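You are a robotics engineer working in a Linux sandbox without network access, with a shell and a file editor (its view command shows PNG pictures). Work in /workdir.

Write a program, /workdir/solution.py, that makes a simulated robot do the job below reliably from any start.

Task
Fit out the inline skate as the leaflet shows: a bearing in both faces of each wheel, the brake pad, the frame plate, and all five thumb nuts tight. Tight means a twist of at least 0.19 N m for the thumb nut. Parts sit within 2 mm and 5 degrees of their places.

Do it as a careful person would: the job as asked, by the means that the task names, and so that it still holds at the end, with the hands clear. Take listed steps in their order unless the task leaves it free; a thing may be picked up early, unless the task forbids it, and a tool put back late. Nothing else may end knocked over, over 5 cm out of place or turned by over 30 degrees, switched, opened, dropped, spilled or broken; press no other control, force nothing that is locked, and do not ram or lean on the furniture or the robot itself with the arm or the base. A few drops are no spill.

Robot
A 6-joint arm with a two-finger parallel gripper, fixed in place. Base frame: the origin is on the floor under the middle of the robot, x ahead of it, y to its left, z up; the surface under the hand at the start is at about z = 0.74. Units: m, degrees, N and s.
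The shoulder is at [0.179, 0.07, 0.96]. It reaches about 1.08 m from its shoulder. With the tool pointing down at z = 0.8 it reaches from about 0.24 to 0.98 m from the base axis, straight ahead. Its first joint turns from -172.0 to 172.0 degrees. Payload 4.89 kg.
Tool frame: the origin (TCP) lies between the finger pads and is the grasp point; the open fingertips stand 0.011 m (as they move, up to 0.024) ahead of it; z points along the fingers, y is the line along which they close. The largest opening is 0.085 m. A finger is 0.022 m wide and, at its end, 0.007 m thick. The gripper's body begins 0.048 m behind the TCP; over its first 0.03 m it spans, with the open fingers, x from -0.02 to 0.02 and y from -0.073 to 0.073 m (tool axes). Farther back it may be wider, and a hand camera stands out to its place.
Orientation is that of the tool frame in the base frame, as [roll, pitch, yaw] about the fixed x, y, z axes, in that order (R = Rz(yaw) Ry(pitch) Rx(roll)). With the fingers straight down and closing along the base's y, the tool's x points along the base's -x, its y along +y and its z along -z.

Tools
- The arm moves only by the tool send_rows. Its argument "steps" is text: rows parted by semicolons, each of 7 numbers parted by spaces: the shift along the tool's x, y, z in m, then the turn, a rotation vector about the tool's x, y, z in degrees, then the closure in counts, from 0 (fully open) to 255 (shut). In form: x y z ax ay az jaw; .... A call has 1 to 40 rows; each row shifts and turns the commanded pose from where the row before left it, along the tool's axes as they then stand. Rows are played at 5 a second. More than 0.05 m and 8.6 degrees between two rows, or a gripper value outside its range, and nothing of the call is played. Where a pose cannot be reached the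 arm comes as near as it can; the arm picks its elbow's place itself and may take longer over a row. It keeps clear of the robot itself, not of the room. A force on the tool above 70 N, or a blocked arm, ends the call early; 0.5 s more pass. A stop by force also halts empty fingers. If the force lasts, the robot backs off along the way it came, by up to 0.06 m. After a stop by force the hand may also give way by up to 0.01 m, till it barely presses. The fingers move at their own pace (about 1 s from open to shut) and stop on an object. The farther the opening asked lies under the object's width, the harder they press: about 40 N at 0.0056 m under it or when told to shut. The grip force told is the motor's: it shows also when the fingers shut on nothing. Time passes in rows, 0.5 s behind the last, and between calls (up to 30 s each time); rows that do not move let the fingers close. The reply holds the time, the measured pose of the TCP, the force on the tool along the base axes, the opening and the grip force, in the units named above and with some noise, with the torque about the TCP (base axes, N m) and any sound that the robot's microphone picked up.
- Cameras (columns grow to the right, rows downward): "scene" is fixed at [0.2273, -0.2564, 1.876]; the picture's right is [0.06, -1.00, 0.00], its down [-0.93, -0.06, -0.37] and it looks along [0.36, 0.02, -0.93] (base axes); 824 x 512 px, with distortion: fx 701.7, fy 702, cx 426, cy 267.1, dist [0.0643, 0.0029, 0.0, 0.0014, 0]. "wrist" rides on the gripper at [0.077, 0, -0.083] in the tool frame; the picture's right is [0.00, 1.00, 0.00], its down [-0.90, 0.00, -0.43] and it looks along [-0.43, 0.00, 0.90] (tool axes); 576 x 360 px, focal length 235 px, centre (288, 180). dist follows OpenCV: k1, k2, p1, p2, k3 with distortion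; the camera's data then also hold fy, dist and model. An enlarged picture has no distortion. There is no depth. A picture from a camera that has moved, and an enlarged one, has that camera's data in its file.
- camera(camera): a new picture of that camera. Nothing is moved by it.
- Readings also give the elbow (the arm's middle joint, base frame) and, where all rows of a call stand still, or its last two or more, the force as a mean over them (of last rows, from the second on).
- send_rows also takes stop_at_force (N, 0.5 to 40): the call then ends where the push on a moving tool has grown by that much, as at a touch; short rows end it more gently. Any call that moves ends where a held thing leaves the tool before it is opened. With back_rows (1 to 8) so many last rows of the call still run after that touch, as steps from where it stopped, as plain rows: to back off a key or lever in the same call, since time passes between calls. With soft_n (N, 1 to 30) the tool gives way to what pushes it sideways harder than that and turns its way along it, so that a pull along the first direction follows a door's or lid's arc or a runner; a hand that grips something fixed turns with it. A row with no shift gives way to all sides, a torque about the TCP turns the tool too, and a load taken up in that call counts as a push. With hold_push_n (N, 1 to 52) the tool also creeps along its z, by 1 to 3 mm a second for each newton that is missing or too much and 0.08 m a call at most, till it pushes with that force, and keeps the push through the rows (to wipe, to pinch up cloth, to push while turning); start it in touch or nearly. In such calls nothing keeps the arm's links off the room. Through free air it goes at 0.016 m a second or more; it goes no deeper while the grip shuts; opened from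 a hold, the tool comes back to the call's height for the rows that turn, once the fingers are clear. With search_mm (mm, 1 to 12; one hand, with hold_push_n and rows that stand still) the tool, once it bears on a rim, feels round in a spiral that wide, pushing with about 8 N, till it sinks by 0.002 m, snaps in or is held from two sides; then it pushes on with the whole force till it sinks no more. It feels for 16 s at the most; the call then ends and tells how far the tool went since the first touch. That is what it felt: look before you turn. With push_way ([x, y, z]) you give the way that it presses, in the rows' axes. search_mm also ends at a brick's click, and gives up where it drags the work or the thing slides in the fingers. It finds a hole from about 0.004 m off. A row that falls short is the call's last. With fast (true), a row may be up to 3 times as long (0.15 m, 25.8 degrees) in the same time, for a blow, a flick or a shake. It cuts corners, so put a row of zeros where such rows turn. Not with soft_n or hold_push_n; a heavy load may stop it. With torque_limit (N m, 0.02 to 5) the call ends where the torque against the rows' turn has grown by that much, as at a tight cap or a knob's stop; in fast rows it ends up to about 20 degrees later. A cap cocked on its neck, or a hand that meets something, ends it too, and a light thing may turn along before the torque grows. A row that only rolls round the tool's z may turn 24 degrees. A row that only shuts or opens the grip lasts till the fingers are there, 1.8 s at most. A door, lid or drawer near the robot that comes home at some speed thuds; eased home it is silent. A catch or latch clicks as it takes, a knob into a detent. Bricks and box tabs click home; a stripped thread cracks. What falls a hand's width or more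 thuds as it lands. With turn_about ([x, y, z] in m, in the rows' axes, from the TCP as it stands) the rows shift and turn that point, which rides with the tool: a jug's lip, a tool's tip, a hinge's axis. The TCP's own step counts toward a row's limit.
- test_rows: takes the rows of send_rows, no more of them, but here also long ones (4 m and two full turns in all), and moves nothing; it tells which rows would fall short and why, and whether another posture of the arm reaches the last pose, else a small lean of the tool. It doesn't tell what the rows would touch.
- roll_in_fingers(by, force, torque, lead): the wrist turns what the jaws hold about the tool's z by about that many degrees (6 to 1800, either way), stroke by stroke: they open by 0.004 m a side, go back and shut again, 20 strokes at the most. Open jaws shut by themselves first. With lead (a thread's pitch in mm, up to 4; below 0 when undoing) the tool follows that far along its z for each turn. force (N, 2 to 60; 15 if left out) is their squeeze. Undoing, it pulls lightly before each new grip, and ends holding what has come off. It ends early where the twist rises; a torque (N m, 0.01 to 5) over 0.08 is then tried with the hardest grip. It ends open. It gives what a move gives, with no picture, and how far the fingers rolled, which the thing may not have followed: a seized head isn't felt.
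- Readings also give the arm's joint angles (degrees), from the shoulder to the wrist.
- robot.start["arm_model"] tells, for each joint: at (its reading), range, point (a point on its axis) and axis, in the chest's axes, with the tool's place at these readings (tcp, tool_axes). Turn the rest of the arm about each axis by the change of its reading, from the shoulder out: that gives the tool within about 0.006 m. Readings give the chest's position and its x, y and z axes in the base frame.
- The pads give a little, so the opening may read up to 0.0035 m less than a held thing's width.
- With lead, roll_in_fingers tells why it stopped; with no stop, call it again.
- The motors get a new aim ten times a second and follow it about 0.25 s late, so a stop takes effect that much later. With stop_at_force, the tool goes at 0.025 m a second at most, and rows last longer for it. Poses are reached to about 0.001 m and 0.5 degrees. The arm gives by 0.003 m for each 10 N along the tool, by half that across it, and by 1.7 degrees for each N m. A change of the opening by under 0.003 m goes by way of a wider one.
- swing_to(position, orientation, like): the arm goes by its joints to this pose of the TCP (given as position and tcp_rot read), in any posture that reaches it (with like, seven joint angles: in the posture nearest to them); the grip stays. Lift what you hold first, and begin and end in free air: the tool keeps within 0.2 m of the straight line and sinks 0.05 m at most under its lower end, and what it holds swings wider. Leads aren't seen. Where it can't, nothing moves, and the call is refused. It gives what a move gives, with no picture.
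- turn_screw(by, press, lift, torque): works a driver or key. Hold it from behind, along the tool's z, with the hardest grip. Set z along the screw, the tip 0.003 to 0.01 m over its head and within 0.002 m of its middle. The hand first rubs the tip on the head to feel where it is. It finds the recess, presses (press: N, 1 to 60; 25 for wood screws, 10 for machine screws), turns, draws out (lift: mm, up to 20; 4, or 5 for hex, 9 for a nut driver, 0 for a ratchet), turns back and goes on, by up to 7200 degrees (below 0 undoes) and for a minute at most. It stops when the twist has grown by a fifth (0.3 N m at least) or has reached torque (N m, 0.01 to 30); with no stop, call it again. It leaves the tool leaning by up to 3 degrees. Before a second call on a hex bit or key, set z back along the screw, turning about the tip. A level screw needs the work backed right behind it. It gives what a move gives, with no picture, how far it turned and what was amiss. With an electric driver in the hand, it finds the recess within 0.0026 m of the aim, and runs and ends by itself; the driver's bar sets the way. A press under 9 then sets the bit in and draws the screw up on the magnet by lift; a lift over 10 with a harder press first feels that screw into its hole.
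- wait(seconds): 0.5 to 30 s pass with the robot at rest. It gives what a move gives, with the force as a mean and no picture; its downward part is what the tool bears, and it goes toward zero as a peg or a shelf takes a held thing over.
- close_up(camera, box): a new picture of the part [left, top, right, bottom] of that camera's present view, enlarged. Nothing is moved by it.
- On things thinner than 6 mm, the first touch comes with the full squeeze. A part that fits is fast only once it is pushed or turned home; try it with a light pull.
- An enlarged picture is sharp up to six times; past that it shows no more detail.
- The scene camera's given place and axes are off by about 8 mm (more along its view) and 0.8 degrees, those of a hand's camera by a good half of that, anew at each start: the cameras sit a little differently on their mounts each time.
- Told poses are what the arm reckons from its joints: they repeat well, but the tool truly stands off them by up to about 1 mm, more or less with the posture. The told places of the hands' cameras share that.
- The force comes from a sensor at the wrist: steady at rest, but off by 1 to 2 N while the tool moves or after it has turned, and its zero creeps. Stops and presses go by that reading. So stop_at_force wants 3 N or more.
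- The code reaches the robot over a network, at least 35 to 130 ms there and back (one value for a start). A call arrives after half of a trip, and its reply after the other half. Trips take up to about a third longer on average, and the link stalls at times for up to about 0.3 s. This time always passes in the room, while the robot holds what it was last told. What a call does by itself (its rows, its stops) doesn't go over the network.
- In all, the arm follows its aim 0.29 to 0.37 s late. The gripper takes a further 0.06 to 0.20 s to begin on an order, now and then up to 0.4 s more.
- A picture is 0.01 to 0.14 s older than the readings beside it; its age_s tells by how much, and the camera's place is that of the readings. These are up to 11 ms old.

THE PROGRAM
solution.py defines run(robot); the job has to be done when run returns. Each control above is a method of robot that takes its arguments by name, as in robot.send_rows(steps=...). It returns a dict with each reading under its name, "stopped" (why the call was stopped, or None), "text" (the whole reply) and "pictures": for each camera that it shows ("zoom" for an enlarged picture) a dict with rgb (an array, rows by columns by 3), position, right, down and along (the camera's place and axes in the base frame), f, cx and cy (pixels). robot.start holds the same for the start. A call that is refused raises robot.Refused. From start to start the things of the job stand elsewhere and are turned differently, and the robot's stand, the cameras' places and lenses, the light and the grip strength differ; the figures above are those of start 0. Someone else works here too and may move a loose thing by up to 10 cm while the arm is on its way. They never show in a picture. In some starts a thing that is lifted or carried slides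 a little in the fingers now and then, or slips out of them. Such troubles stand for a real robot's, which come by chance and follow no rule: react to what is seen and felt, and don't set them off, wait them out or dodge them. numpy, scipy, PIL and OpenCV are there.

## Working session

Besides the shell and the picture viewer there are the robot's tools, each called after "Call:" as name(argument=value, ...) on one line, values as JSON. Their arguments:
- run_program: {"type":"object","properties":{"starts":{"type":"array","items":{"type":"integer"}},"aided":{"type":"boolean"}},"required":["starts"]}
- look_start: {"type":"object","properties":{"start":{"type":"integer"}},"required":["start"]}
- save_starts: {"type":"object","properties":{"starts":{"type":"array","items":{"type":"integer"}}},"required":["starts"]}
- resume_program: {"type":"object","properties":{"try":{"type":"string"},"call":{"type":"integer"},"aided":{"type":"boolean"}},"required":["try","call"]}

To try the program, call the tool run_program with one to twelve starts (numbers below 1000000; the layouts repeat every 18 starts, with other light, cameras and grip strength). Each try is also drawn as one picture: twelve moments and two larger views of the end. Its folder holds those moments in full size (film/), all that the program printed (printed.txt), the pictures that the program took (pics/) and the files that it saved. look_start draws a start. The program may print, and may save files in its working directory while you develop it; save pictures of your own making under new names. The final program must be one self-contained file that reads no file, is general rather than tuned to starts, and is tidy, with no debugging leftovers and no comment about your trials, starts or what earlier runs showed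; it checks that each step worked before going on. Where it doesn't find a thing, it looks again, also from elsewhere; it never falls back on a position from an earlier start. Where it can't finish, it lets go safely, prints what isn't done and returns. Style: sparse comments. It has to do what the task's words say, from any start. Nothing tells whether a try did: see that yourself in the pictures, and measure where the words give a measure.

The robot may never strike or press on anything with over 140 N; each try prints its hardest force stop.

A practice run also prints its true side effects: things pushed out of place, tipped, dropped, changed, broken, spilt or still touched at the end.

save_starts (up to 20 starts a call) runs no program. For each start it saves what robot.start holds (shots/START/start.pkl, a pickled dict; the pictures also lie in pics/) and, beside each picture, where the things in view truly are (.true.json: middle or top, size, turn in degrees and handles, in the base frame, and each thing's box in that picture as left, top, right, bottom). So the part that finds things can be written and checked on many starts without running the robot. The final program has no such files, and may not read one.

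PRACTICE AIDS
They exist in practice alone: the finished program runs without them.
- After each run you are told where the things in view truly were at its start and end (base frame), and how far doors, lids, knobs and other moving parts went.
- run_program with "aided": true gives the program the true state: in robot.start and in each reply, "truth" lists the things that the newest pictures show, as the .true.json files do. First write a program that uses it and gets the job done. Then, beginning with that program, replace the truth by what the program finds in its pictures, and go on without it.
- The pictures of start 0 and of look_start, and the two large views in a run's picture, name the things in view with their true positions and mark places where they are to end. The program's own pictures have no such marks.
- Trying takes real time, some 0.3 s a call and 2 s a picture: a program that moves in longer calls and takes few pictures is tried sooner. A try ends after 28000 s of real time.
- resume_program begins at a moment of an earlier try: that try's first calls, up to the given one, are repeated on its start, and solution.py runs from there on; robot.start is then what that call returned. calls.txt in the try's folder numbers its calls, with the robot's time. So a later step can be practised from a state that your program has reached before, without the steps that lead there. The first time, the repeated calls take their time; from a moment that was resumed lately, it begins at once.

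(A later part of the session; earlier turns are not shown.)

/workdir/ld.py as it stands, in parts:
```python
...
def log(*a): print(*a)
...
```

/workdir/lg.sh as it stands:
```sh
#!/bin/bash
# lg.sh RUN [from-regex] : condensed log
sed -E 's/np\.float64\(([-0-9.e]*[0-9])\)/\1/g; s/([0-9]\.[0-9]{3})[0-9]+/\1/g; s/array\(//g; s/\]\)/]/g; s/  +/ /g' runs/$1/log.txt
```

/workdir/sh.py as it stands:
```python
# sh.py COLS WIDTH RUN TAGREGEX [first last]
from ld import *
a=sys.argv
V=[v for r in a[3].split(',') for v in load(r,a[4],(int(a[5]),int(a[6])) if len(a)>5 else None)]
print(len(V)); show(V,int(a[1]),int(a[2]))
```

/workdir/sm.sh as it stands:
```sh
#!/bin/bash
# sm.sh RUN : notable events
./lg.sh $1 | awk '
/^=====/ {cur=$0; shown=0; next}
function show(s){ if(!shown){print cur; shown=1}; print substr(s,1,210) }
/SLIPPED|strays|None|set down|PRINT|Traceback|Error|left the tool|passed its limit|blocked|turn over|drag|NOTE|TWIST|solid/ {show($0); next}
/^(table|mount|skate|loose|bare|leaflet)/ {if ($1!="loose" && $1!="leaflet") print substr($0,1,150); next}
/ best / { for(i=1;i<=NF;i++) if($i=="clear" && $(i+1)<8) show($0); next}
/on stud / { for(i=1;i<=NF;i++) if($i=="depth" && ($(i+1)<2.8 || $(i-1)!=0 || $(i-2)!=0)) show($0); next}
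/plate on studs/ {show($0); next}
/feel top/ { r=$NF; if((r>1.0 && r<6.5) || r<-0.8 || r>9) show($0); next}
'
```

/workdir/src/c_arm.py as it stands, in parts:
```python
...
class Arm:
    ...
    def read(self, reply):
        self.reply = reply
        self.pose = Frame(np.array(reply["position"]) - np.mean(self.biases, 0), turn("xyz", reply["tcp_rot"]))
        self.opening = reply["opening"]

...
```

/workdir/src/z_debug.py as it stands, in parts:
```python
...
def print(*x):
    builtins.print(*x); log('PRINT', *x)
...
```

View /workdir/runs/043_start314/film.png

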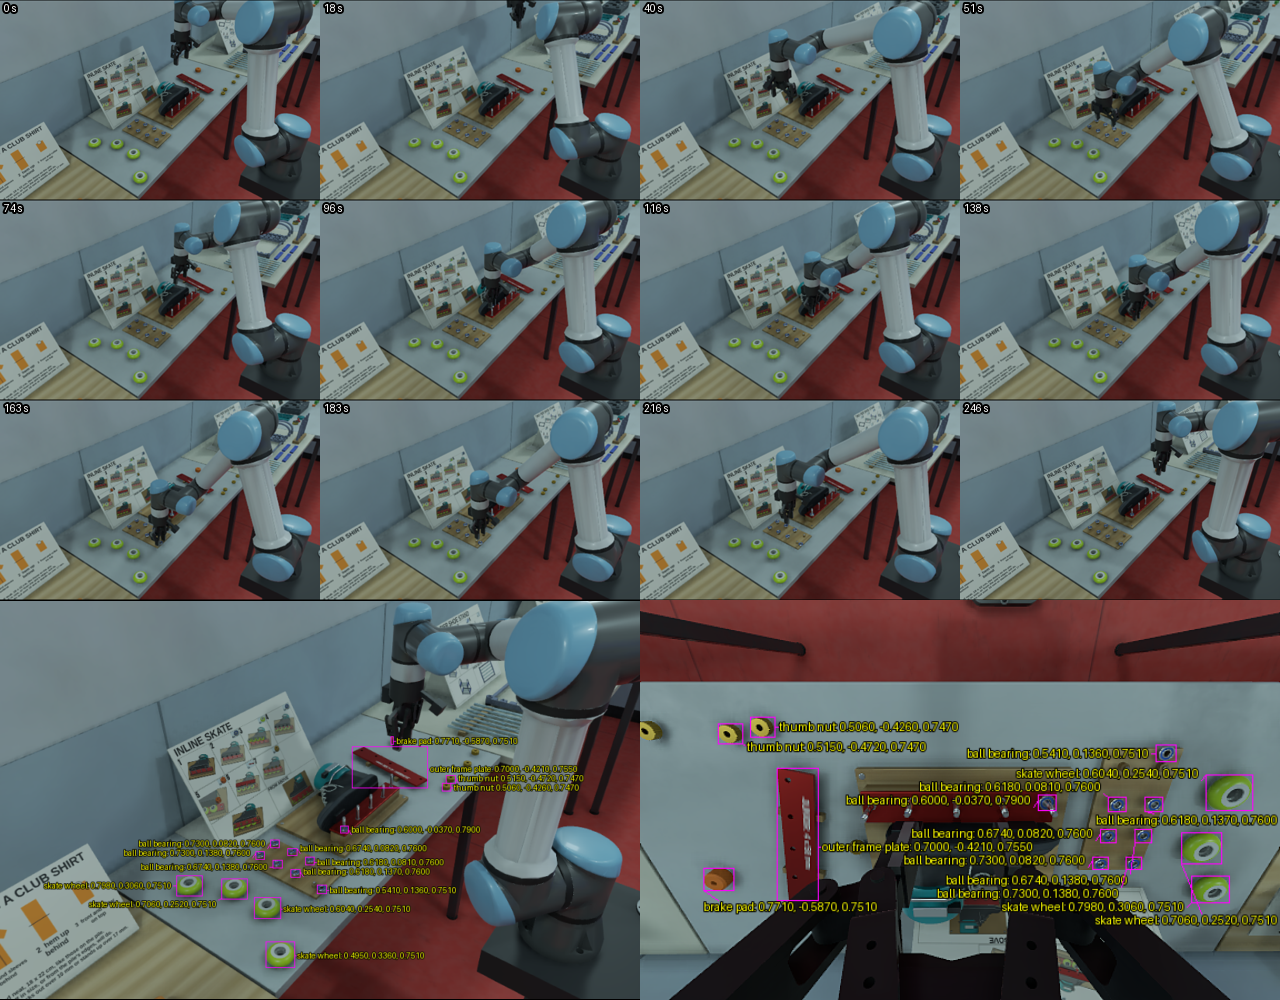

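```bash
cd /workdir && for r in 202 265 309; do echo "#### $r"; grep ORDER runs/043_start$r/log.txt; ./lg.sh 043_start$r | sed -n '/===== plate/,$p' | grep -E "=====|TWIST|feel top|rolled|STATE|SLIPPED" | sed -E 's/idle \[[^]]*\]//; s/^ *[0-9]+ [0-9.]+ w[0-9]+ .*(rolled[^;]*).*/   \1/' | cut -c1-260; done
```

```text
#### 202
ORDER (4, 0, 1)
===== plate 350 626.5
 feel top [-28.5 2. 0. ] rise 0.5
 feel top [-90.5 2. 0. ] rise 0.0
 feel top [93. 2. 0.] rise 0.3
===== thumb nut 5 382 692.4
 feel top [121.5 8. 0. ] rise 7.0
   rolled: 1080.0', 'strokes: 7']
   rolled: 900.0', 'strokes: 6']
TWIST [ 0.04 0.03 0.04 0.03 0.03 0.02 0.03 -0.01 0.02 0.04 0.03 0.03 0.02 0.04 0.02 0.03 0.03 0.03 0.02 0.03 0.02 0.02 0.03 0.03 0.02 0.02 0.02 0.01 0.03 0.03 0.02 0.02 0.01]  here 0.05 open 0.04
TWIST [0.03 0.03 0.02 0.03 0.02 0.02 0.02 0.02 0.02 0.03 0.04 0.03 0.03 0.02 0.03 0.03 0.02 0.03 0.03 0.03 0.02 0.03 0.03 0.03 0.03 0.03 0.04 0.02 0.02 0.03 0.03 0.03 0.04]  here 0.04 open 0.05
TWIST [0.02 0.02 0.02 0.03 0.03 0.02 0.05 0.04 0.04 0.05 0.04 0.06 0.07 0.06 0.06 0.04 0.06 0.11 0.12 0.1 0.1 0.16 0.2 0.22 0.23 0.26]  here 0.03 open 0.04
 feel top [121.5 8. 0. ] rise -0.8
STATE 541 [('brake', [0.708, -0.23, 0.798], -43.0, 1, [0.787, 0.81], ('outer', [0.711, -0.108, 0.815], -90.0, 1, [0.808, 0.821], ('skate', [0.7, -0.173, 0.798], 118.0, 0, [0.787, 0.809], ('skate', [0.7, -0.112, 0.798], -154.0, 0, [0.787, 0.809], ('skate', [0.7
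===== thumb nut 1 541 1000.9
 feel top [-121.5 0. 0. ] rise 7.7
   rolled: 1060.0', 'strokes: 7']
   rolled: 900.0', 'strokes: 6']
   rolled: 200.0', 'strokes: 3']
TWIST [ 0.05 0.04 0.04 0.04 0.06 0.04 0.02 0.04 0.06 0.05 0.04 0.05 0.06 0.06 0.06 0.07 0.05 0.05 0.05 0.04 0.09 -0. 0.05 0.06 0.04 0.05 0.07 0.06 0.07 0.06 0.06 0.07 0.08]  here 0.04 open 0.05
TWIST [0.07 0.05 0.06 0.05 0.05 0.05 0.05 0.07 0.06 0.06 0.08 0.07 0.07 0.06 0.06 0.07 0.06 0.07 0.06 0.07 0.09 0.07 0.05 0.09 0.07 0.1 0.06 0.06 0.08 0.07 0.08 0.06 0.07]  here 0.05 open 0.05
TWIST [0.08 0.26 0.21 0.15 0.09 0.22 0.38]  here 0.00 open 0.00
 feel top [-121.5 0. 0. ] rise -0.7
STATE 682 [('brake', [0.708, -0.23, 0.798], -43.0, 2, [0.786, 0.81], ('outer', [0.711, -0.108, 0.812], -90.0, 2, [0.808, 0.817], ('skate', [0.7, -0.173, 0.798], 118.0, 2, [0.786, 0.81], ('skate', [0.7, -0.111, 0.798], -154.0, 2, [0.786, 0.81], ('skate', [0.7, 
===== thumb nut 2 682 1321.3
 feel top [-59.5 0. 0. ] rise 7.6
   rolled: 1070.0', 'strokes: 7']
   rolled: 900.0', 'strokes: 6']
TWIST [0.01 0.03 0.03 0.02 0.01 0.02 0.01 0.02 0.03 0.03 0.03 0.03 0.02 0.03 0.03 0.03 0.03 0.03 0.03 0.03 0.03 0.04 0.03 0.03 0.03 0.03 0.03 0.01 0.03 0.03 0.01 0.03 0.02]  here 0.04 open 0.04
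TWIST [0.02 0.02 0.02 0.02 0.02 0.02 0.03 0.02 0.03 0.01 0.03 0.02 0.03 0.03 0.03 0.02 0.03 0.03 0.03 0.04 0.02 0.04 0.06 0.1 0.11 0.16 0.19 0.22 0.25]  here 0.03 open 0.02
 feel top [-59.5 0. 0. ] rise 0.1
STATE 802 [('brake', [0.708, -0.23, 0.798], -43.0, 2, [0.786, 0.81], ('outer', [0.711, -0.108, 0.812], -90.0, 2, [0.808, 0.817], ('skate', [0.7, -0.173, 0.798], 118.0, 2, [0.786, 0.81], ('skate', [0.7, -0.111, 0.798], -154.0, 2, [0.786, 0.81], ('skate', [0.7, 
===== check nuts 802 1596.2
TWIST [0.21 0.17 0.13 0.11 0.25 0.39]  here -0.00 open -0.02
 feel top [121.5 8. 0. ] rise -0.9
TWIST [0.31]  here -0.01 open -0.01
 feel top [-121.5 0. 0. ] rise -0.5
TWIST [0.27 0.24 0.26 0.51]  here -0.01 open -0.01
 feel top [-59.5 0. 0. ] rise 0.2
#### 265
ORDER (4, 0, 1)
===== plate 344 646.8
 feel top [-28.5 2. 0. ] rise 0.8
 feel top [-90.5 2. 0. ] rise 0.6
 feel top [93. 2. 0.] rise 0.4
===== thumb nut 5 376 715.2
 feel top [121.5 8. 0. ] rise 7.1
   rolled: 1090.0', 'strokes: 7']
   rolled: 900.0', 'strokes: 6']
TWIST [0.02 0.01 0.02 0.02 0. 0.01 0.02 0.01 0.01 0.01 0.03 0.01 0.01 0. 0.02 0.01 0.01 0. 0.01 0.02 0.02 0.01 0.01 0.02 0.03 0.01 0.02 0.03 0.03 0.03 0.03 0.02 0.03]  here 0.05 open 0.06
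TWIST [ 0.03 0.03 0.02 0.03 0.03 0.01 0. 0.02 0.03 0.02 0.02 0.02 0.02 0.02 0.01 0.01 0.02 0.03 0.03 0.03 0.03 0.01 0.02 0.03 0.01 0.04 -0.01 0.02 0.02 0.03 0.03 0.04 0.04]  here 0.05 open 0.06
TWIST [0.02 0.03 0.03 0.03 0.03 0.04 0.02 0.03 0.04 0.04 0.04 0.06 0.05 0.08 0.05 0.07 0.06 0.07 0.05 0.07 0.11 0.12 0.17 0.16 0.21 0.21 0.21 0.19 0.16 0.16 0.13 0.1 0.07]  here 0.06 open 0.05
TWIST [0.11 0.1 0.08 0.06 0.05 0.13 0.21 0.19 0.22 0.2 0.18 0.18 0.16 0.12 0.1 0.08 0.03 0.13 0.18 0.23 0.2 0.18 0.17 0.14 0.11 0.09 0.07 0.04 0.14 0.21 0.22 0.2 0.17]  here 0.06 open 0.05
TWIST [0.22 0.2 0.18 0.17 0.14 0.13 0.08 0.03 0.06 0.15 0.22 0.22 0.18 0.18 0.14 0.13 0.1 0.06 0.03 0.12 0.2 0.22 0.2 0.12 0.15 0.12 0.09 0.06 0.01 0.08 0.16 0.15 0.17]  here 0.06 open 0.05
TWIST [0.14 0.22 0.22 0.18 0.16 0.14 0.11 0.09 0.07 0.02 0.14 0.22 0.24 0.21 0.2 0.16 0.12 0.09 0.06 0.02 0.12 0.2 0.27]  here 0.03 open 0.04
 feel top [121.5 8. 0. ] rise -0.8
STATE 659 [('brake', [0.608, -0.28, 0.798], 175.0, 1, [0.786, 0.81], ('outer', [0.611, -0.159, 0.814], -90.0, 1, [0.808, 0.82], ('skate', [0.6, -0.223, 0.798], -170.0, 0, [0.787, 0.809], ('skate', [0.6, -0.161, 0.798], 30.0, 0, [0.787, 0.809], ('skate', [0.6, 
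===== thumb nut 1 659 1168.4
 feel top [-121.5 0. 0. ] rise 7.8
   rolled: 1070.0', 'strokes: 7']
   rolled: 900.0', 'strokes: 6']
   rolled: 200.0', 'strokes: 3']
TWIST [ 0.07 0.07 0.06 0.05 0.05 0.05 0.05 0.06 0.04 0.05 0.05 0.08 0.07 0.04 0.04 0.05 0.05 -0.02 0.06 0.05 0.04 0.06 0.06 0.05 0.07 0.07 0.05 0.05 0.06 0.02 0.07 0.04 0.05]  here 0.05 open 0.05
TWIST [0.07 0.07 0.08 0.06 0.04 0.04 0.02 0.07 0.07 0.08 0.06 0.07 0.08 0.08 0.06 0.08 0.08 0.09 0.08 0.03 0.08 0.07 0.08 0.07 0.07 0.07 0.07 0.08 0.07 0.06 0.09 0.06 0.08]  here 0.04 open 0.04
TWIST [0.06 0.05 0.08 0.08 0.07 0.07 0.09 0.06 0.08 0.1 0.08 0.08 0.09 0.08 0.09 0.09 0.08 0.08 0.08 0.09 0.11 0.1 0.09 0.11 0.11 0.09 0.12 0.09 0.09 0.11 0.1 0.14 0.22]  here 0.05 open 0.05
 feel top [-121.5 0. 0. ] rise -0.5
STATE 824 [('brake', [0.608, -0.28, 0.798], 175.0, 2, [0.786, 0.81], ('outer', [0.611, -0.158, 0.812], -90.0, 2, [0.808, 0.817], ('skate', [0.6, -0.223, 0.798], -170.0, 2, [0.786, 0.81], ('skate', [0.6, -0.161, 0.798], 30.0, 2, [0.786, 0.81], ('skate', [0.6, -
===== thumb nut 2 824 1523.7
 feel top [-59.5 0. 0. ] rise 7.8
   rolled: 1080.0', 'strokes: 7']
   rolled: 900.0', 'strokes: 6']
TWIST [0.02 0.02 0.02 0.02 0.02 0.02 0.02 0.02 0.02 0.01 0.02 0.02 0.03 0.02 0.02 0.02 0.03 0.03 0.02 0.02 0.02 0.02 0.02 0.02 0.01 0.02 0.02 0.02 0.03 0. 0.02 0.02 0.02]  here 0.03 open 0.03
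TWIST [ 0.03 0.04 0.02 0.02 -0.02 0.04 0.01 0.01 0.02 0.04 0.02 0.01 0.01 0.02 0.01 0.02 0.02 0.04 0.08 0.11 0.13 0.16 0.18 0.19 0.22 0.23 0.26]  here 0.02 open 0.01
 feel top [-59.5 0. 0. ] rise 0.2
STATE 938 [('brake', [0.608, -0.28, 0.798], 175.0, 2, [0.786, 0.81], ('outer', [0.611, -0.158, 0.812], -90.0, 2, [0.808, 0.817], ('skate', [0.6, -0.223, 0.798], -170.0, 2, [0.786, 0.81], ('skate', [0.6, -0.161, 0.798], 30.0, 2, [0.786, 0.81], ('skate', [0.6, -
===== check nuts 938 1799.6
TWIST [0.12 0.23 0.2 0.19 0.17 0.14 0.11 0.08 0.06 0.02 0.13 0.24 0.25]  here 0.03 open 0.03
 feel top [121.5 8. 0. ] rise -0.7
TWIST [0.02 0.15 0.24 0.24 0.2 0.17 0.15 0.13 0.09 0.06 0.04 0.15 0.23 0.22 0.19 0.18 0.14 0.11 0.09 0.06 0.02 0.13 0.23 0.22 0.19 0.17 0.13 0.11 0.1 0.06 0.02 0.13 0.22]  here 0.05 open 0.05
 feel top [-121.5 0. 0. ] rise -0.7
TWIST [0.13 0.09 0.05 0.01 0.14 0.21 0.27 0.2 0.18 0.15 0.13 0.1 0.08 0.03 0.09 0.18 0.27]  here 0.04 open 0.03
 feel top [-59.5 0. 0. ] rise 0.2
#### 309
ORDER (0, 1, 4)
===== plate 357 637.2
 feel top [-28.5 2. 0. ] rise 0.7
 feel top [-90.5 2. 0. ] rise 0.6
 feel top [93. 2. 0.] rise 0.4
===== thumb nut 1 389 701.0
 feel top [-121.5 0. 0. ] rise 7.8
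   rolled: 1070.0', 'strokes: 7']
   rolled: 900.0', 'strokes: 6']
TWIST [0.02 0.01 0.02 0.02 0.02 0.01 0.01 0.02 0.02 0.02 0.01 0.01 0.01 0.01 0.02 0.02 0. 0.03 0.03 0.02 0.01 0.03 0.01 0.03 0.03 0.02 0.02 0.02 0.02 0.03 0.03 0.01 0.03]  here 0.11 open 0.12
TWIST [ 0.03 0.02 0.03 -0. 0.01 0.02 0.02 0.03 0.01 0.02 0.02 0.04 0.02 -0. 0.03 0.03 0.02 0.02 0. 0.04 0.06 0.09 0.12 0.16 0.18 0.19 0.22 0.26]  here 0.08 open 0.10
 feel top [-121.5 0. 0. ] rise 0.5
STATE 507 [('brake', [0.558, -0.28, 0.798], 4.0, 0, [0.787, 0.809], ('outer', [0.561, -0.158, 0.813], -90.0, 1, [0.809, 0.816], ('skate', [0.55, -0.223, 0.798], -119.0, 0, [0.787, 0.809], ('skate', [0.55, -0.161, 0.798], 25.0, 0, [0.787, 0.809], ('skate', [0.5
===== thumb nut 2 507 960.3
 feel top [-59.5 0. 0. ] rise 7.8
   rolled: 1080.0', 'strokes: 7']
   rolled: 900.0', 'strokes: 6']
TWIST [0.03 0.01 0.01 0.01 0.02 0.01 0.02 0. 0.02 0.02 0.03 0.03 0.02 0.01 0.03 0.02 0.03 0.01 0.03 0.02 0.03 0.02 0.02 0.02 0.01 0.02 0.03 0.02 0.03 0.04 0.05 0.04 0.04]  here 0.11 open 0.12
TWIST [0.02 0.01 0.03 0.02 0.01 0.01 0.02 0.01 0.03 0.03 0.02 0.03 0.02 0.02 0.02 0.01 0.04 0.05 0.03 0.07 0.1 0.13 0.15 0.16 0.19 0.23 0.24]  here 0.09 open 0.10
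 feel top [-59.5 0. 0. ] rise 0.4
STATE 619 [('brake', [0.558, -0.28, 0.798], 4.0, 0, [0.787, 0.809], ('outer', [0.561, -0.158, 0.813], -90.0, 1, [0.809, 0.816], ('skate', [0.55, -0.223, 0.798], -119.0, 0, [0.787, 0.809], ('skate', [0.55, -0.161, 0.798], 25.0, 0, [0.787, 0.809], ('skate', [0.5
===== thumb nut 5 619 1215.3
 feel top [121.5 8. 0. ] rise 7.2
   rolled: 1090.0', 'strokes: 7']
   rolled: 900.0', 'strokes: 6']
TWIST [ 0.01 -0. 0.02 0.01 0.04 0.03 0.02 0.02 0.01 0.03 0.02 0.02 0.03 0.02 0.03 0.01 0.01 0.01 0.03 0.02 0.02 0. 0.02 0.02 0.02 0.03 0.03 0.03 0.02 0.02 0.02 0.01 0.03]  here 0.16 open 0.15
TWIST [0.05 0.02 0.03 0.04 0.03 0.03 0.01 0.03 0.03 0.03 0.03 0.04 0.03 0.01 0.02 0.03 0.03 0.04 0.03 0.02 0.03 0.02 0.02 0.05 0.03 0.03 0.03 0.05 0.04 0.02 0.04 0.04 0.05]  here 0.14 open 0.15
TWIST [ 0.02 0.04 0.04 0.04 -0.01 0.03 0.02 0.02 0.03 0.06 0.07 0.06 0.09 0.1 0.15 0.15 0.16 0.15 0.18 0.12 0.12 0.11 0.05 0.05 0.05 0.12 0.19 0.21 0.18 0.15 0.12 0.08 0.08]  here 0.16 open 0.15
TWIST [ 0.15 0.11 0.09 0.06 0.01 0.08 0.14 0.22 0.16 0.18 0.13 0.1 0.1 0.07 0.04 0.04 0.11 0.21 0.19 0.18 0.17 0.14 0.1 0.08 0.05 -0.01 0.07 0.15 0.19 0.19 0.18 0.13 0.12]  here 0.15 open 0.15
TWIST [ 0.18 0.14 0.12 0.09 0.05 0.03 0.04 0.11 0.2 0.18 0.15 0.14 0.1 0.1 0.06 0.03 -0.01 0.1 0.16 0.19 0.19 0.15 0.13 0.11 0.08 0.04 0. 0.08 0.15 0.2 0.19 0.17 0.16]  here 0.14 open 0.14
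TWIST [0.18 0.17 0.15 0.13 0.12 0.07 0.04 0.04 0.14 0.22 0.2 0.18 0.17 0.12 0.1 0.08 0.04 0.01 0.13 0.19 0.19 0.18 0.14 0.12 0.1 0.08 0.05 0.02 0.09 0.16 0.21 0.19 0.17]  here 0.15 open 0.14
TWIST [0.2 0.21 0.19 0.14 0.14 0.11 0.08 0.05 0.04 0.14 0.18 0.17 0.17 0.14 0.11 0.09 0.07 0.06 0. 0.12 0.19 0.2 0.19 0.15 0.14 0.11 0.06 0.07 0. 0.12 0.17 0.24]  here 0.14 open 0.15
 feel top [121.5 8. 0. ] rise -0.5
STATE 952 [('brake', [0.558, -0.28, 0.798], 4.0, 2, [0.786, 0.81], ('outer', [0.561, -0.158, 0.813], -90.0, 2, [0.808, 0.817], ('skate', [0.55, -0.223, 0.798], -119.0, 2, [0.786, 0.81], ('skate', [0.55, -0.161, 0.798], 25.0, 0, [0.787, 0.809], ('skate', [0.55,
===== check nuts 952 1678.6
TWIST [0.14 0.11 0.09 0.03 0.01 0.06 0.17 0.04 0.03 0.03 0.03 0.03 0.03 0.02 0.04 0.05 0.05 0.05 0.02 0.03 0.02 0.04 0.04 0.03 0.04 0.04 0.02 0.04 0.03 0.04 0.03 0.04 0.04]  here 0.14 open 0.12
 feel top [-121.5 0. 0. ] rise 0.1
   rolled: 172.0', 'strokes: 4', 'stopped: the twist at the wrist rose to the torque asked for']
TWIST [ 0.19 0.16 0.15 0.11 0.09 0.07 -0. 0.06 0.14 0.26 0.19 0.19 0.13 0.1 0.08 0.07 0. 0.07 0.16 0.24 0.21 0.17 0.13 0.13 0.07 0.05 0.01 0.07 0.17 0.24 0.15 0.2 0.17]  here 0.11 open 0.11
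 feel top [-121.5 0. 0. ] rise -0.1
TWIST [0.21 0.17 0.15 0.12 0.08 0.08 0.01 0.09 0.17 0.24 0.2 0.17 0.16 0.12 0.1 0.06 0.01 0.09 0.2 0.26]  here 0.06 open 0.06
 feel top [-121.5 0. 0. ] rise -0.0
TWIST [0.12 0.08 0.08 0.01 0.01 0.08 0.18 0.26 0.21 0.15 0.16 0.14 0.11 0.08 0.06 0.06 0.15 0.26]  here 0.06 open 0.07
 feel top [-59.5 0. 0. ] rise 0.3
TWIST [0.21 0.2 0.19 0.19 0.13 0.12 0.08 0.06 0.01 0.12 0.21 0.25]  here 0.04 open 0.05
 feel top [121.5 8. 0. ] rise -0.7
===== check nuts 1179 1971.0
TWIST [ 0.21 0.19 0.15 0.13 0.1 0.07 0.02 0.11 0.18 0.25 0.21 0.18 0.16 0.1 0.11 0.04 0.01 0.11 0.18 0.24 0.19 0.18 0.14 0.12 0.05 0.02 -0.01 0.1 0.17 0.23 0.15 0.15 0.12]  here 0.13 open 0.10
 feel top [-121.5 0. 0. ] rise -0.0
   rolled: 29.0', 'strokes: 2', 'stopped: the twist at the wrist rose to the torque asked for']
TWIST [0.21 0.19 0.15 0.14 0.09 0.08 0.01 0.07 0.17 0.24 0.21 0.18 0.15 0.12 0.11 0.08 0.01 0.09 0.21 0.25]  here 0.04 open 0.03
 feel top [-121.5 0. 0. ] rise -0.0
TWIST [0.15 0.13 0.09 0.06 0.06 0. 0.15 0.23 0.24 0.2 0.17 0.14 0.1 0.09 0.05 0. 0.12 0.21 0.24]  here 0.07 open 0.07
 feel top [-59.5 0. 0. ] rise 0.5
TWIST [ 0.18 0.22 0.2 0.15 0.15 0.1 0.06 0.03 -0.01 0.06 0.16 0.23 0.2 0.18 0.14 0.13 0.09 0.07 0.02 0.08 0.19 0.24]  here 0.10 open 0.09
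 feel top [121.5 8. 0. ] rise -0.5
===== check nuts 1360 2200.3
TWIST [0.18 0.17 0.16 0.08 0.08 0.06 0.01 0.09 0.18 0.25 0.2 0.17 0.16 0.12 0.1 0.07 0.02 0.08 0.18 0.26]  here 0.05 open 0.06
 feel top [-121.5 0. 0. ] rise -0.1
TWIST [ 0.16 0.15 0.1 0.08 0.04 -0.03 0.06 0.19 0.22 0.17 0.14 0.12 0.09 0.06 0.05 -0. 0.09 0.19 0.23 0.18 0.18 0.15 0.1 0.09 0.06 0. 0.08 0.15 0.25]  here 0.10 open 0.10
 feel top [-59.5 0. 0. ] rise 0.5
TWIST [0.17 0.21 0.2 0.16 0.16 0.12 0.08 0.05 0.03 0.07 0.16 0.24]  here 0.06 open 0.05
 feel top [121.5 8. 0. ] rise -0.4
```

```bash
cd /workdir && python3 - <<'E'
import re,glob,collections
import numpy as np
D=collections.defaultdict(list)
for f in glob.glob('runs/04[0-3]_*/log.txt')+glob.glob('runs/03[0-2]_*/log.txt'):
    L=open(f).read().split('\n')
    for i,l in enumerate(L):
        m=re.match(r'\s+measure (.*?) \(array.*np.float64\(([-0-9.e]+)\)\)$',l)
        if m:
            hover='at hover' in L[i+1]
            D[m.group(1),hover].append(float(m.group(2)))
for k,v in sorted(D.items()):
    v=np.array(v); print(k,len(v),np.round(np.percentile(v,[0,2,10,50,90,98,100]),1))
E
./sm.sh 043_start309 | grep -v TWIST | head -50
python3 sh.py 2 800 043_start314 'measure' 78 84
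```

```text
('bearing', False) 228 [-0.4  7.8 16.7 17.1 17.5 17.7 17.8]
('bearing', True) 228 [-0.1  8.1 17.  17.2 17.6 17.7 17.8]
('brake pad', False) 30 [-4.7 -3.8 -2.8  0.5  2.7  2.9  3.1]
('brake pad', True) 30 [-1.3 -0.8 -0.2  1.1  2.   2.4  2.8]
('thumb nut', False) 153 [-6.4 -5.  -4.5 -2.8 -1.5 -0.9 -0.3]
('thumb nut', True) 150 [-3.5 -3.2 -2.7 -1.6 -0.9 -0.5 -0.3]
('wheel', False) 123 [-0.3 -0.1  0.1  0.7  1.   1.2  1.5]
('wheel', True) 120 [-0.2 -0.1  0.1  0.5  0.8  0.9  1. ]
bare 2741
table 0.316
mount 46 8 [-0.34 -0.67 3.23] [-0.52 -0.32 0.34] 0.234 0.027
mount 46 8 [-0.36 -0.7 3.45] [-0.51 -0.32 0.33] 0.266 0.071
skate [ 550.16 -157.68 740.32] -90.007 0.307
bare 2702
===== wheel 3 176 319.5
 186 336.1 w299 travel/slide_on/fit 31 [475.3 205.3 810.2] yaw 40 lag 378.1 F [-0.9, -1.7, -0.2] op 0.0 16.7 ['stopped in row 10: the held thing left the tool; the commanded pose is now the measured one']
SLIPPED
strays wheel [[-376.97, 36.83, 22. ]]
===== wheel 4 212 383.0
 best [59.99 0. ] worth 5.1 clear 5.5 stretch 0.681 roll 52
===== plate 357 637.2
 plate on studs 0 0 [ 0.46 0.03 82.92] ([0.559, -0.158, 0.83], -90.0, 25, [0.817, 0.844]
===== thumb nut 1 389 701.0
===== thumb nut 2 507 960.3
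===== thumb nut 5 619 1215.3
===== check nuts 952 1678.6
===== check nuts 1179 1971.0
===== check nuts 1360 2200.3
PRINT The skate is fitted out; the nuts bore 0.25, 0.24, 0.24 N m.
2
```

```bash
cd /workdir && grep -il -E "crack" runs/*/log.txt | head; for f in $(grep -l "check nuts" runs/*/log.txt); do r=$(basename $(dirname $f)); case $r in 043*) continue;; esac; n=$(sed -n '/===== check nuts/,$p' $f | grep -c TWIST); [ $n -gt 0 ] || continue; echo "#### $r $(grep ORDER $f)"; ./lg.sh $r | sed -n '/===== check nuts/,$p' | grep -E "=====|TWIST|feel top|rolled" | sed -E 's/idle \[.*//; s/^ *[0-9]+ [0-9.]+ w[0-9]+ .*(rolled[^;]*).*/   \1/; s/ 0\./ ./g' | cut -c1-110 | paste -sd' ' | sed 's/feel top \[ *\([-0-9.]*\)[^]]*\] rise \([-0-9.]*\)/@\1 r\2\n/g'; done
```

```text
#### 032_start31 
===== check nuts 708 2008.6 TWIST [0.06 .04 .15 .26 .26 .22 .18 .17 .13 .08 .06 .06 .17 .27]   @-121.5 r.2
 TWIST [0.02 .13 .22 .29]   @-59.5 r.2
 TWIST [0.2 .16 .12 .08 .04 .12 .23 .32]   @2.5 r.2
 TWIST [0.14 .1 .04 .06 .16 .26 .25 .2 .2 .14 .1 .1 .03 .06 .15 .25]   @64.5 r.0
 TWIST [0.09 .2 .28]   @121.5 r-0.7

#### 032_start41 
===== check nuts 758 2050.6 TWIST [0.27 .32]   @-121.5 r.2
 TWIST [0.12 .09 .08 .19 .28]   @-59.5 r.2
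 TWIST [0.18 .14 .13 .05 .15 .24 .32]   @2.5 r.1
 TWIST [0.12 .06 .14 .26 .34]   @64.5 r.3
 TWIST [0.24 .24 .23 .17 .17 .14 .06 .05 .15 .24 .3 ]   @121.5 r-0.6

#### 032_start42 
===== check nuts 688 1963.8 TWIST [0.45]   @-121.5 r.2
 TWIST [0.31]   @-59.5 r.2
 TWIST [0.25 .18 .14 .1 .23 .37]   @2.5 r.2
 TWIST [0.41]   @64.5 r.2
 TWIST [0.31]   @121.5 r-0.8

#### 032_start49 
===== check nuts 643 1899.1 TWIST [0.12 .05 .13 .25 .35]   @-121.5 r.1
 TWIST [0.08 .09 .21 .31]   @-59.5 r.3
 TWIST [0.2 .17 .15 .11 .12 .24 .32]   @2.5 r.1
 TWIST [0.19 .17 .12 .09 .12 .23 .35]   @64.5 r.3
 TWIST [0.11 .19 .26 .28 .19 .22 .19 .19 .15 .07 .08 .08 .18 .26]   @121.5 r-0.8

#### 042_start227 ORDER (4, 0, 2, 1, 3)
===== check nuts 733 2093.3 TWIST [0.3]   @121.5 r-0.7
 TWIST [0.27 .19 .17 .06 .18 .31]   @-121.5 r-0.6
 TWIST [0.18 .13 .13 .21 .37]   @2.5 r.2
 TWIST [0.3]   @-59.5 r.2
 TWIST [0.36]   @64.5 r.1

#### 042_start246 ORDER (2, 4, 0, 3, 1)
===== check nuts 789 2114.7 TWIST [0.09 .06 .11 .21 .31]   @2.5 r.0
 TWIST [0.02 .1 .19 .25 .23 .22 .17 .17 .13 .09 .07 .1 .18 .29]   @121.5 r-0.9
 TWIST [0.09 .21 .29]   @-121.5 r-0.6
 TWIST [0.12 .1 .09 .19 .28]   @64.5 r.4
 TWIST [0.32]   @-59.5 r.3
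```

View /workdir/view/a.png

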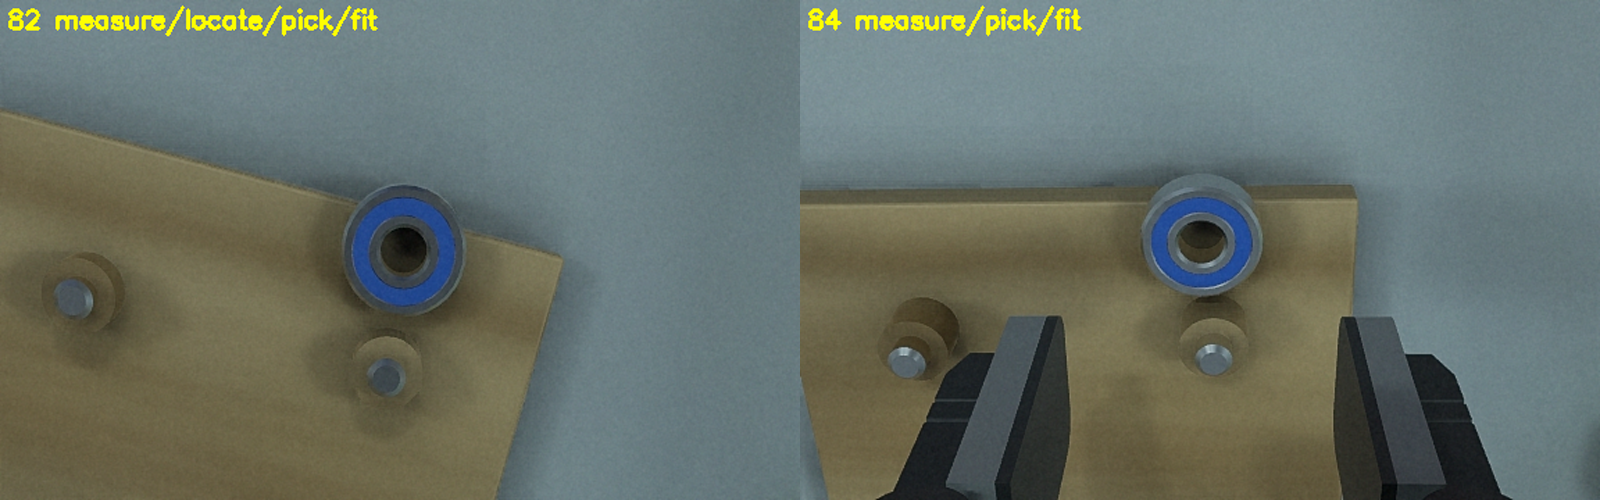

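```bash
cd /workdir && for s in 100 101 102 103 105 106 107; do echo "## $s $(tail -1 runs/033_start$s/printed.txt)"; grep -n "roll_in_fingers" runs/033_start$s/calls.txt | sed -E 's/^([0-9]+):.*by[^0-9]*([0-9]+).*/\1(\2)/' | paste -sd' '; wc -l < runs/033_start$s/calls.txt; done; ls runs/041_start100; sed -n 1,2p runs/033_start100/calls.txt | cut -c1-200; cat src/x_b.py src/x_c.py | head -70; [ -f runs/041_start100/log.txt ] && ./lg.sh 041_start100 | grep -E "=====|TWIST|feel top|rolled|STATE" | sed -E 's/idle \[.*//; s/^ *[0-9]+ [0-9.]+ w[0-9]+ .*(rolled[^;]*).*/   \1/; s/ 0\./ ./g' | cut -c1-200
```

```text
## 100 The skate is fitted out; the nuts bore 0.28, 0.26, 0.31, 0.29, 0.27 N m.
416:416 833.9 s roll_in_fingers 417:417 897.6 s roll_in_fingers 418:418 933.1 s roll_in_fingers 477:477 1079.0 s roll_in_fingers 478:478 1142.9 s roll_in_fingers 479:479 1177.9 s roll_in_fingers 535:535 1325.5 s roll_in_fingers 536:536 1390.0 s roll_in_fingers 537:537 1416.1 s roll_in_fingers 596:596 1565.3 s roll_in_fingers 597:597 1629.3 s roll_in_fingers 598:598 1655.1 s roll_in_fingers 675:675 1834.5 s roll_in_fingers 676:676 1898.5 s roll_in_fingers 677:677 1934.8 s roll_in_fingers 733:733 2017.5 s roll_in_fingers 922:922 2271.7 s roll_in_fingers 1127:1127 2564.6 s roll_in_fingers 1221:1221 2695.0 s roll_in_fingers 1428:1428 2975.7 s roll_in_fingers
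1614
## 101 The skate is fitted out; the nuts bore 0.34, 0.30, 0.33, 0.32, 0.38 N m.
445:445 891.2 s roll_in_fingers 446:446 954.3 s roll_in_fingers 447:447 988.8 s roll_in_fingers 493:493 1128.8 s roll_in_fingers 494:494 1192.1 s roll_in_fingers 495:495 1227.8 s roll_in_fingers 544:544 1372.9 s roll_in_fingers 545:545 1436.6 s roll_in_fingers 546:546 1471.1 s roll_in_fingers 595:595 1615.8 s roll_in_fingers 596:596 1679.5 s roll_in_fingers 597:597 1714.3 s roll_in_fingers 642:642 1853.3 s roll_in_fingers 643:643 1917.4 s roll_in_fingers 644:644 1954.4 s roll_in_fingers 731:731 2081.9 s roll_in_fingers
981
## 102 The skate is fitted out; the nuts bore 0.28, 0.30, 0.35, 0.28, 0.33 N m.
410:410 833.5 s roll_in_fingers 411:411 896.2 s roll_in_fingers 412:412 921.7 s roll_in_fingers 464:464 1065.1 s roll_in_fingers 465:465 1129.1 s roll_in_fingers 466:466 1154.8 s roll_in_fingers 528:528 1319.2 s roll_in_fingers 529:529 1382.1 s roll_in_fingers 530:530 1407.2 s roll_in_fingers 594:594 1572.4 s roll_in_fingers 595:595 1635.3 s roll_in_fingers 596:596 1660.7 s roll_in_fingers 659:659 1827.9 s roll_in_fingers 660:660 1890.8 s roll_in_fingers 661:661 1926.1 s roll_in_fingers
835
## 103 The skate is fitted out; the nuts bore 0.32, 0.31, 0.33, 0.30, 0.37 N m.
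415:415 841.5 s roll_in_fingers 416:416 906.0 s roll_in_fingers 417:417 941.5 s roll_in_fingers 464:464 1087.4 s roll_in_fingers 465:465 1152.3 s roll_in_fingers 466:466 1187.7 s roll_in_fingers 513:513 1332.3 s roll_in_fingers 514:514 1398.2 s roll_in_fingers 515:515 1423.8 s roll_in_fingers 564:564 1568.8 s roll_in_fingers 565:565 1633.6 s roll_in_fingers 566:566 1659.9 s roll_in_fingers 669:669 1887.4 s roll_in_fingers 670:670 1951.7 s roll_in_fingers 671:671 1987.8 s roll_in_fingers 776:776 2150.2 s roll_in_fingers 929:929 2381.2 s roll_in_fingers
1171
## 105 The skate is fitted out; the nuts bore 0.31, 0.32, 0.32, 0.28, 0.33 N m.
405:405 854.1 s roll_in_fingers 406:406 918.2 s roll_in_fingers 407:407 944.2 s roll_in_fingers 456:456 1084.5 s roll_in_fingers 457:457 1148.3 s roll_in_fingers 458:458 1174.2 s roll_in_fingers 505:505 1312.7 s roll_in_fingers 506:506 1376.8 s roll_in_fingers 507:507 1402.9 s roll_in_fingers 557:557 1545.5 s roll_in_fingers 558:558 1611.5 s roll_in_fingers 559:559 1636.6 s roll_in_fingers 667:667 1898.2 s roll_in_fingers 668:668 1963.6 s roll_in_fingers 669:669 1998.9 s roll_in_fingers
816
## 106 The skate is fitted out; the nuts bore 0.30, 0.31, 0.36, 0.35, 0.32 N m.
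419:419 841.5 s roll_in_fingers 420:420 904.8 s roll_in_fingers 421:421 930.5 s roll_in_fingers 511:511 1127.6 s roll_in_fingers 512:512 1192.3 s roll_in_fingers 513:513 1218.2 s roll_in_fingers 558:558 1356.8 s roll_in_fingers 559:559 1421.8 s roll_in_fingers 560:560 1447.5 s roll_in_fingers 619:619 1610.9 s roll_in_fingers 620:620 1676.0 s roll_in_fingers 621:621 1701.6 s roll_in_fingers 678:678 1860.4 s roll_in_fingers 679:679 1925.0 s roll_in_fingers 680:680 1960.8 s roll_in_fingers 784:784 2125.3 s roll_in_fingers
997
## 107 The skate is fitted out; the nuts bore 0.35, 0.44, 0.39, 0.30, 0.30 N m.
489:489 925.2 s roll_in_fingers 490:490 989.0 s roll_in_fingers 491:491 1024.7 s roll_in_fingers 538:538 1159.2 s roll_in_fingers 539:539 1222.7 s roll_in_fingers 540:540 1257.6 s roll_in_fingers 583:583 1389.3 s roll_in_fingers 584:584 1452.4 s roll_in_fingers 585:585 1487.1 s roll_in_fingers 631:631 1622.6 s roll_in_fingers 632:632 1686.0 s roll_in_fingers 633:633 1720.9 s roll_in_fingers 729:729 1945.7 s roll_in_fingers 730:730 2009.3 s roll_in_fingers 731:731 2045.9 s roll_in_fingers 813:813 2162.7 s roll_in_fingers
1046
calls.txt
film
film.png
log.txt
pics
printed.txt
shots.pkl
solution.py
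1 1.9 s send_rows
2 5.1 s send_rows
def run(robot):
    robot.start = dict(robot.start, pictures=robot.camera(camera="wrist")["pictures"]); a = Arm(robot); a.set_opening(0.037)
    global trace
    trace = lambda arm, *x: extra(arm.reply) and log(extra(arm.reply))
    P = np.array([(680.6,-167.5,843.9), (636.7,-211.4,843.9), (593.2,-255,843.9), (549.3,-298.9,843.9), (515,-345.3,843.0)]) * MM
    def state():
        a.look()
        return [(t["name"][:5], t["yaw"]) for t in STATE["truth"] if flat_distance(t["centre"], a.pose.origin) < 0.01]
    for i in (4, 3):
        a.back_off(0.03)
        pose = Frame(P[i], down(-45))
        a.move(pose.shifted(0.04 * UP)); a.settle_at(pose.shifted(0.016 * UP)); a.feel(pose)
        a.spin(wrist_roll(a.pose) - 50)
        log("nut", i + 1, "idle", [a.spin(3) for _ in range(3)], state())
        a.grip(0)
        for _ in range(16):
            m = [a.spin(2.5)]
            s = state()
            if m[0] > 0.13:
                m += [a.spin(0) for _ in range(4)]
                s += state()
            log("  yaw %.1f" % wrap(a.pose.yaw + 180), m, a.reply["moment"], a.reply["wrist_force"], a.opening, a.reply["gripper_force"], s)
        a.grip(0.037)
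        log("  open", [a.spin(0) for _ in range(2)], state())
_whole = run
def nut_test(robot):
    robot.start = dict(robot.start, pictures=robot.camera(camera="wrist")["pictures"])
    job = Job(robot); a = job.arm; a.set_opening(0.037)
    axes = turn("z", -90)
    room = job.room = Room(Frame(at_height(a.pose.origin - axes @ STUDS[4], 0.7403), axes))
    room.add_plate()
    for seat in OVER_PLATE: room.add_round(STUDS[seat.stud], NUT.width / 2, seat.top)
    a.tighten(0.24); a.back_off(0.03)
    def state(which):
        a.set_opening(MAX_OPENING)
        for i in which:
            target = room.skate.to_base(STUDS[i] + (PLATE_TOP + 0.003) * UP)
            job.travel(viewpoint(target, room.facing, 0.012, 86, 48))
            a.look(target, 6)
        job.travel(Frame(room.skate.to_base([0, 0.02, 0.28]), down(room.facing)))
        a.look()
        log("STATE", sorted((t["name"][:5], t["centre"][1], t["yaw"], t["tilt"], t["foot_top_z"]) for t in STATE["truth"] if t["name"][:5] in ("thumb", "outer")))
    state(range(5))
    for n in range(3):
        for seat in OVER_PLATE:
            log("===== pass", n, seat.name)
            if job.tighten(seat) > 1:
                state(range(5))
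    state(range(5))
def run(robot):
    if robot.start["time_s"] > 1:
        return nut_test(robot)
    Job.screw_down = lambda self, seat: self.feel_top(STUDS[seat.stud], seat.top, 0, 5) > 3 * MM
    Job.check_nuts = lambda self: None
    _whole(robot)
TWIST [ .08 .12 .21 .21 .18 .16 .14 .13 .09 .06 -0.01 .07 .14 .19 .17 .15 .17 .13 .11 .07 .05 .01 .11 .18 .23 .2 .2 .16 .14 .1 .06 .01 .08] 
STATE [('outer', -0.108, -90.0, 2, [0.808, .817], ('thumb', -0.173, 81.0, 0, [0.816, .83], ('thumb', .013, -3.0, 0, [0.816, .83]]
===== pass 0 thumb nut 1
TWIST [ .26 .21 .17 .14 .09 .08 .05 .01 .1 .19 .24 .22 .16 .16 .14 .06 .04 .03 -0.01 .02 .03 .05 .02 .04 .03 .05 .04 .03 .04 .03 .04 .05 .04] 
 feel top [-121.5 . . ] rise 1.0
   rolled: 161.0', 'strokes: 4', 'stopped: the twist at the wrist rose to the torque asked for']
TWIST [0.22 .27 .23 .2 .18 .12 .11 .07 .01 .09 .19 .26] 
 feel top [-121.5 . . ] rise .7
STATE [('outer', -0.108, -90.0, 2, [0.808, .817], ('thumb', -0.173, 81.0, 0, [0.816, .83], ('thumb', .013, -157.0, 0, [0.816, .83]]
===== pass 0 thumb nut 2
TWIST [-0.01 .13 .2 .27 .25 .22 .19 .14 .11 .11 .07 .04 .09 .18 .27] 
 feel top [-59.5 . . ] rise 1.1
===== pass 0 thumb nut 3
TWIST [0.12 .1 .08 .04 .02 .11 .24 .21 .18 .17 .14 .1 .07 .02 .04 .13 .23 .24] 
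 feel top [2.5 . . ] rise .9
===== pass 0 thumb nut 4
TWIST [0.14 .1 .07 .04 .07 .15 .24 .25 .25 .21 .18 .12 .11 .05 .03 . .09 .21 .25] 
 feel top [64.5 . . ] rise 1.1
===== pass 0 thumb nut 5
TWIST [0.06 .01 .07 .17 .24 .2 .18 .15 .13 .09 .06 .05 .08 .16 .25] 
 feel top [121.5 8. . ] rise .0
===== pass 1 thumb nut 1
TWIST [ .22 .24 .22 .17 .12 .1 .07 .06 -0. .08 .18 .26] 
 feel top [-121.5 . . ] rise .5
===== pass 1 thumb nut 2
TWIST [ .05 -0.01 .06 .18 .24 .2 .17 .15 .09 .08 .05 -0.01 .06 .17 .27] 
 feel top [-59.5 . . ] rise 1.0
===== pass 1 thumb nut 3
TWIST [0.16 .12 .08 .05 .01 .11 .15 .24 .29] 
 feel top [2.5 . . ] rise .9
===== pass 1 thumb nut 4
TWIST [0.21 .15 .13 .09 .04 .02 .1 .17 .27 .19 .18 .17 .13 .09 .1 .06 .07 .16 .25] 
 feel top [64.5 . . ] rise .9
===== pass 1 thumb nut 5
TWIST [0.08 .04 .08 .16 .25 .22 .2 .16 .13 .12 .06 .05 .07 .17 .23 .24] 
 feel top [121.5 8. . ] rise .0
===== pass 2 thumb nut 1
TWIST [ .21 .26 .22 .14 .12 .12 .09 .07 -0.01 .01 .19 .24] 
 feel top [-121.5 . . ] rise .5
===== pass 2 thumb nut 2
TWIST [ .04 -0.01 .02 .16 .25 .23 .15 .16 .11 .08 .07 . .11 .17 .3 ] 
 feel top [-59.5 . . ] rise 1.1
===== pass 2 thumb nut 3
TWIST [ .19 .15 .15 .05 .04 -0. .08 .18 .29] 
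 feel top [2.5 . . ] rise 1.2
===== pass 2 thumb nut 4
TWIST [0.18 .17 .13 .08 .07 .02 .03 .14 .23 .24 .2 .16 .12 .11 .08 .05 .03 .15 .26] 
 feel top [64.5 . . ] rise 1.1
===== pass 2 thumb nut 5
TWIST [0.08 .06 .03 .14 .19 .25 .18 .19 .13 .12 .09 .05 . .09 .2 .25] 
 feel top [121.5 8. . ] rise .1
STATE [('outer', -0.108, -90.0, 2, [0.808, .817], ('thumb', -0.173, 75.0, 0, [0.816, .83], ('thumb', .013, -157.0, 0, [0.816, .83]]
```

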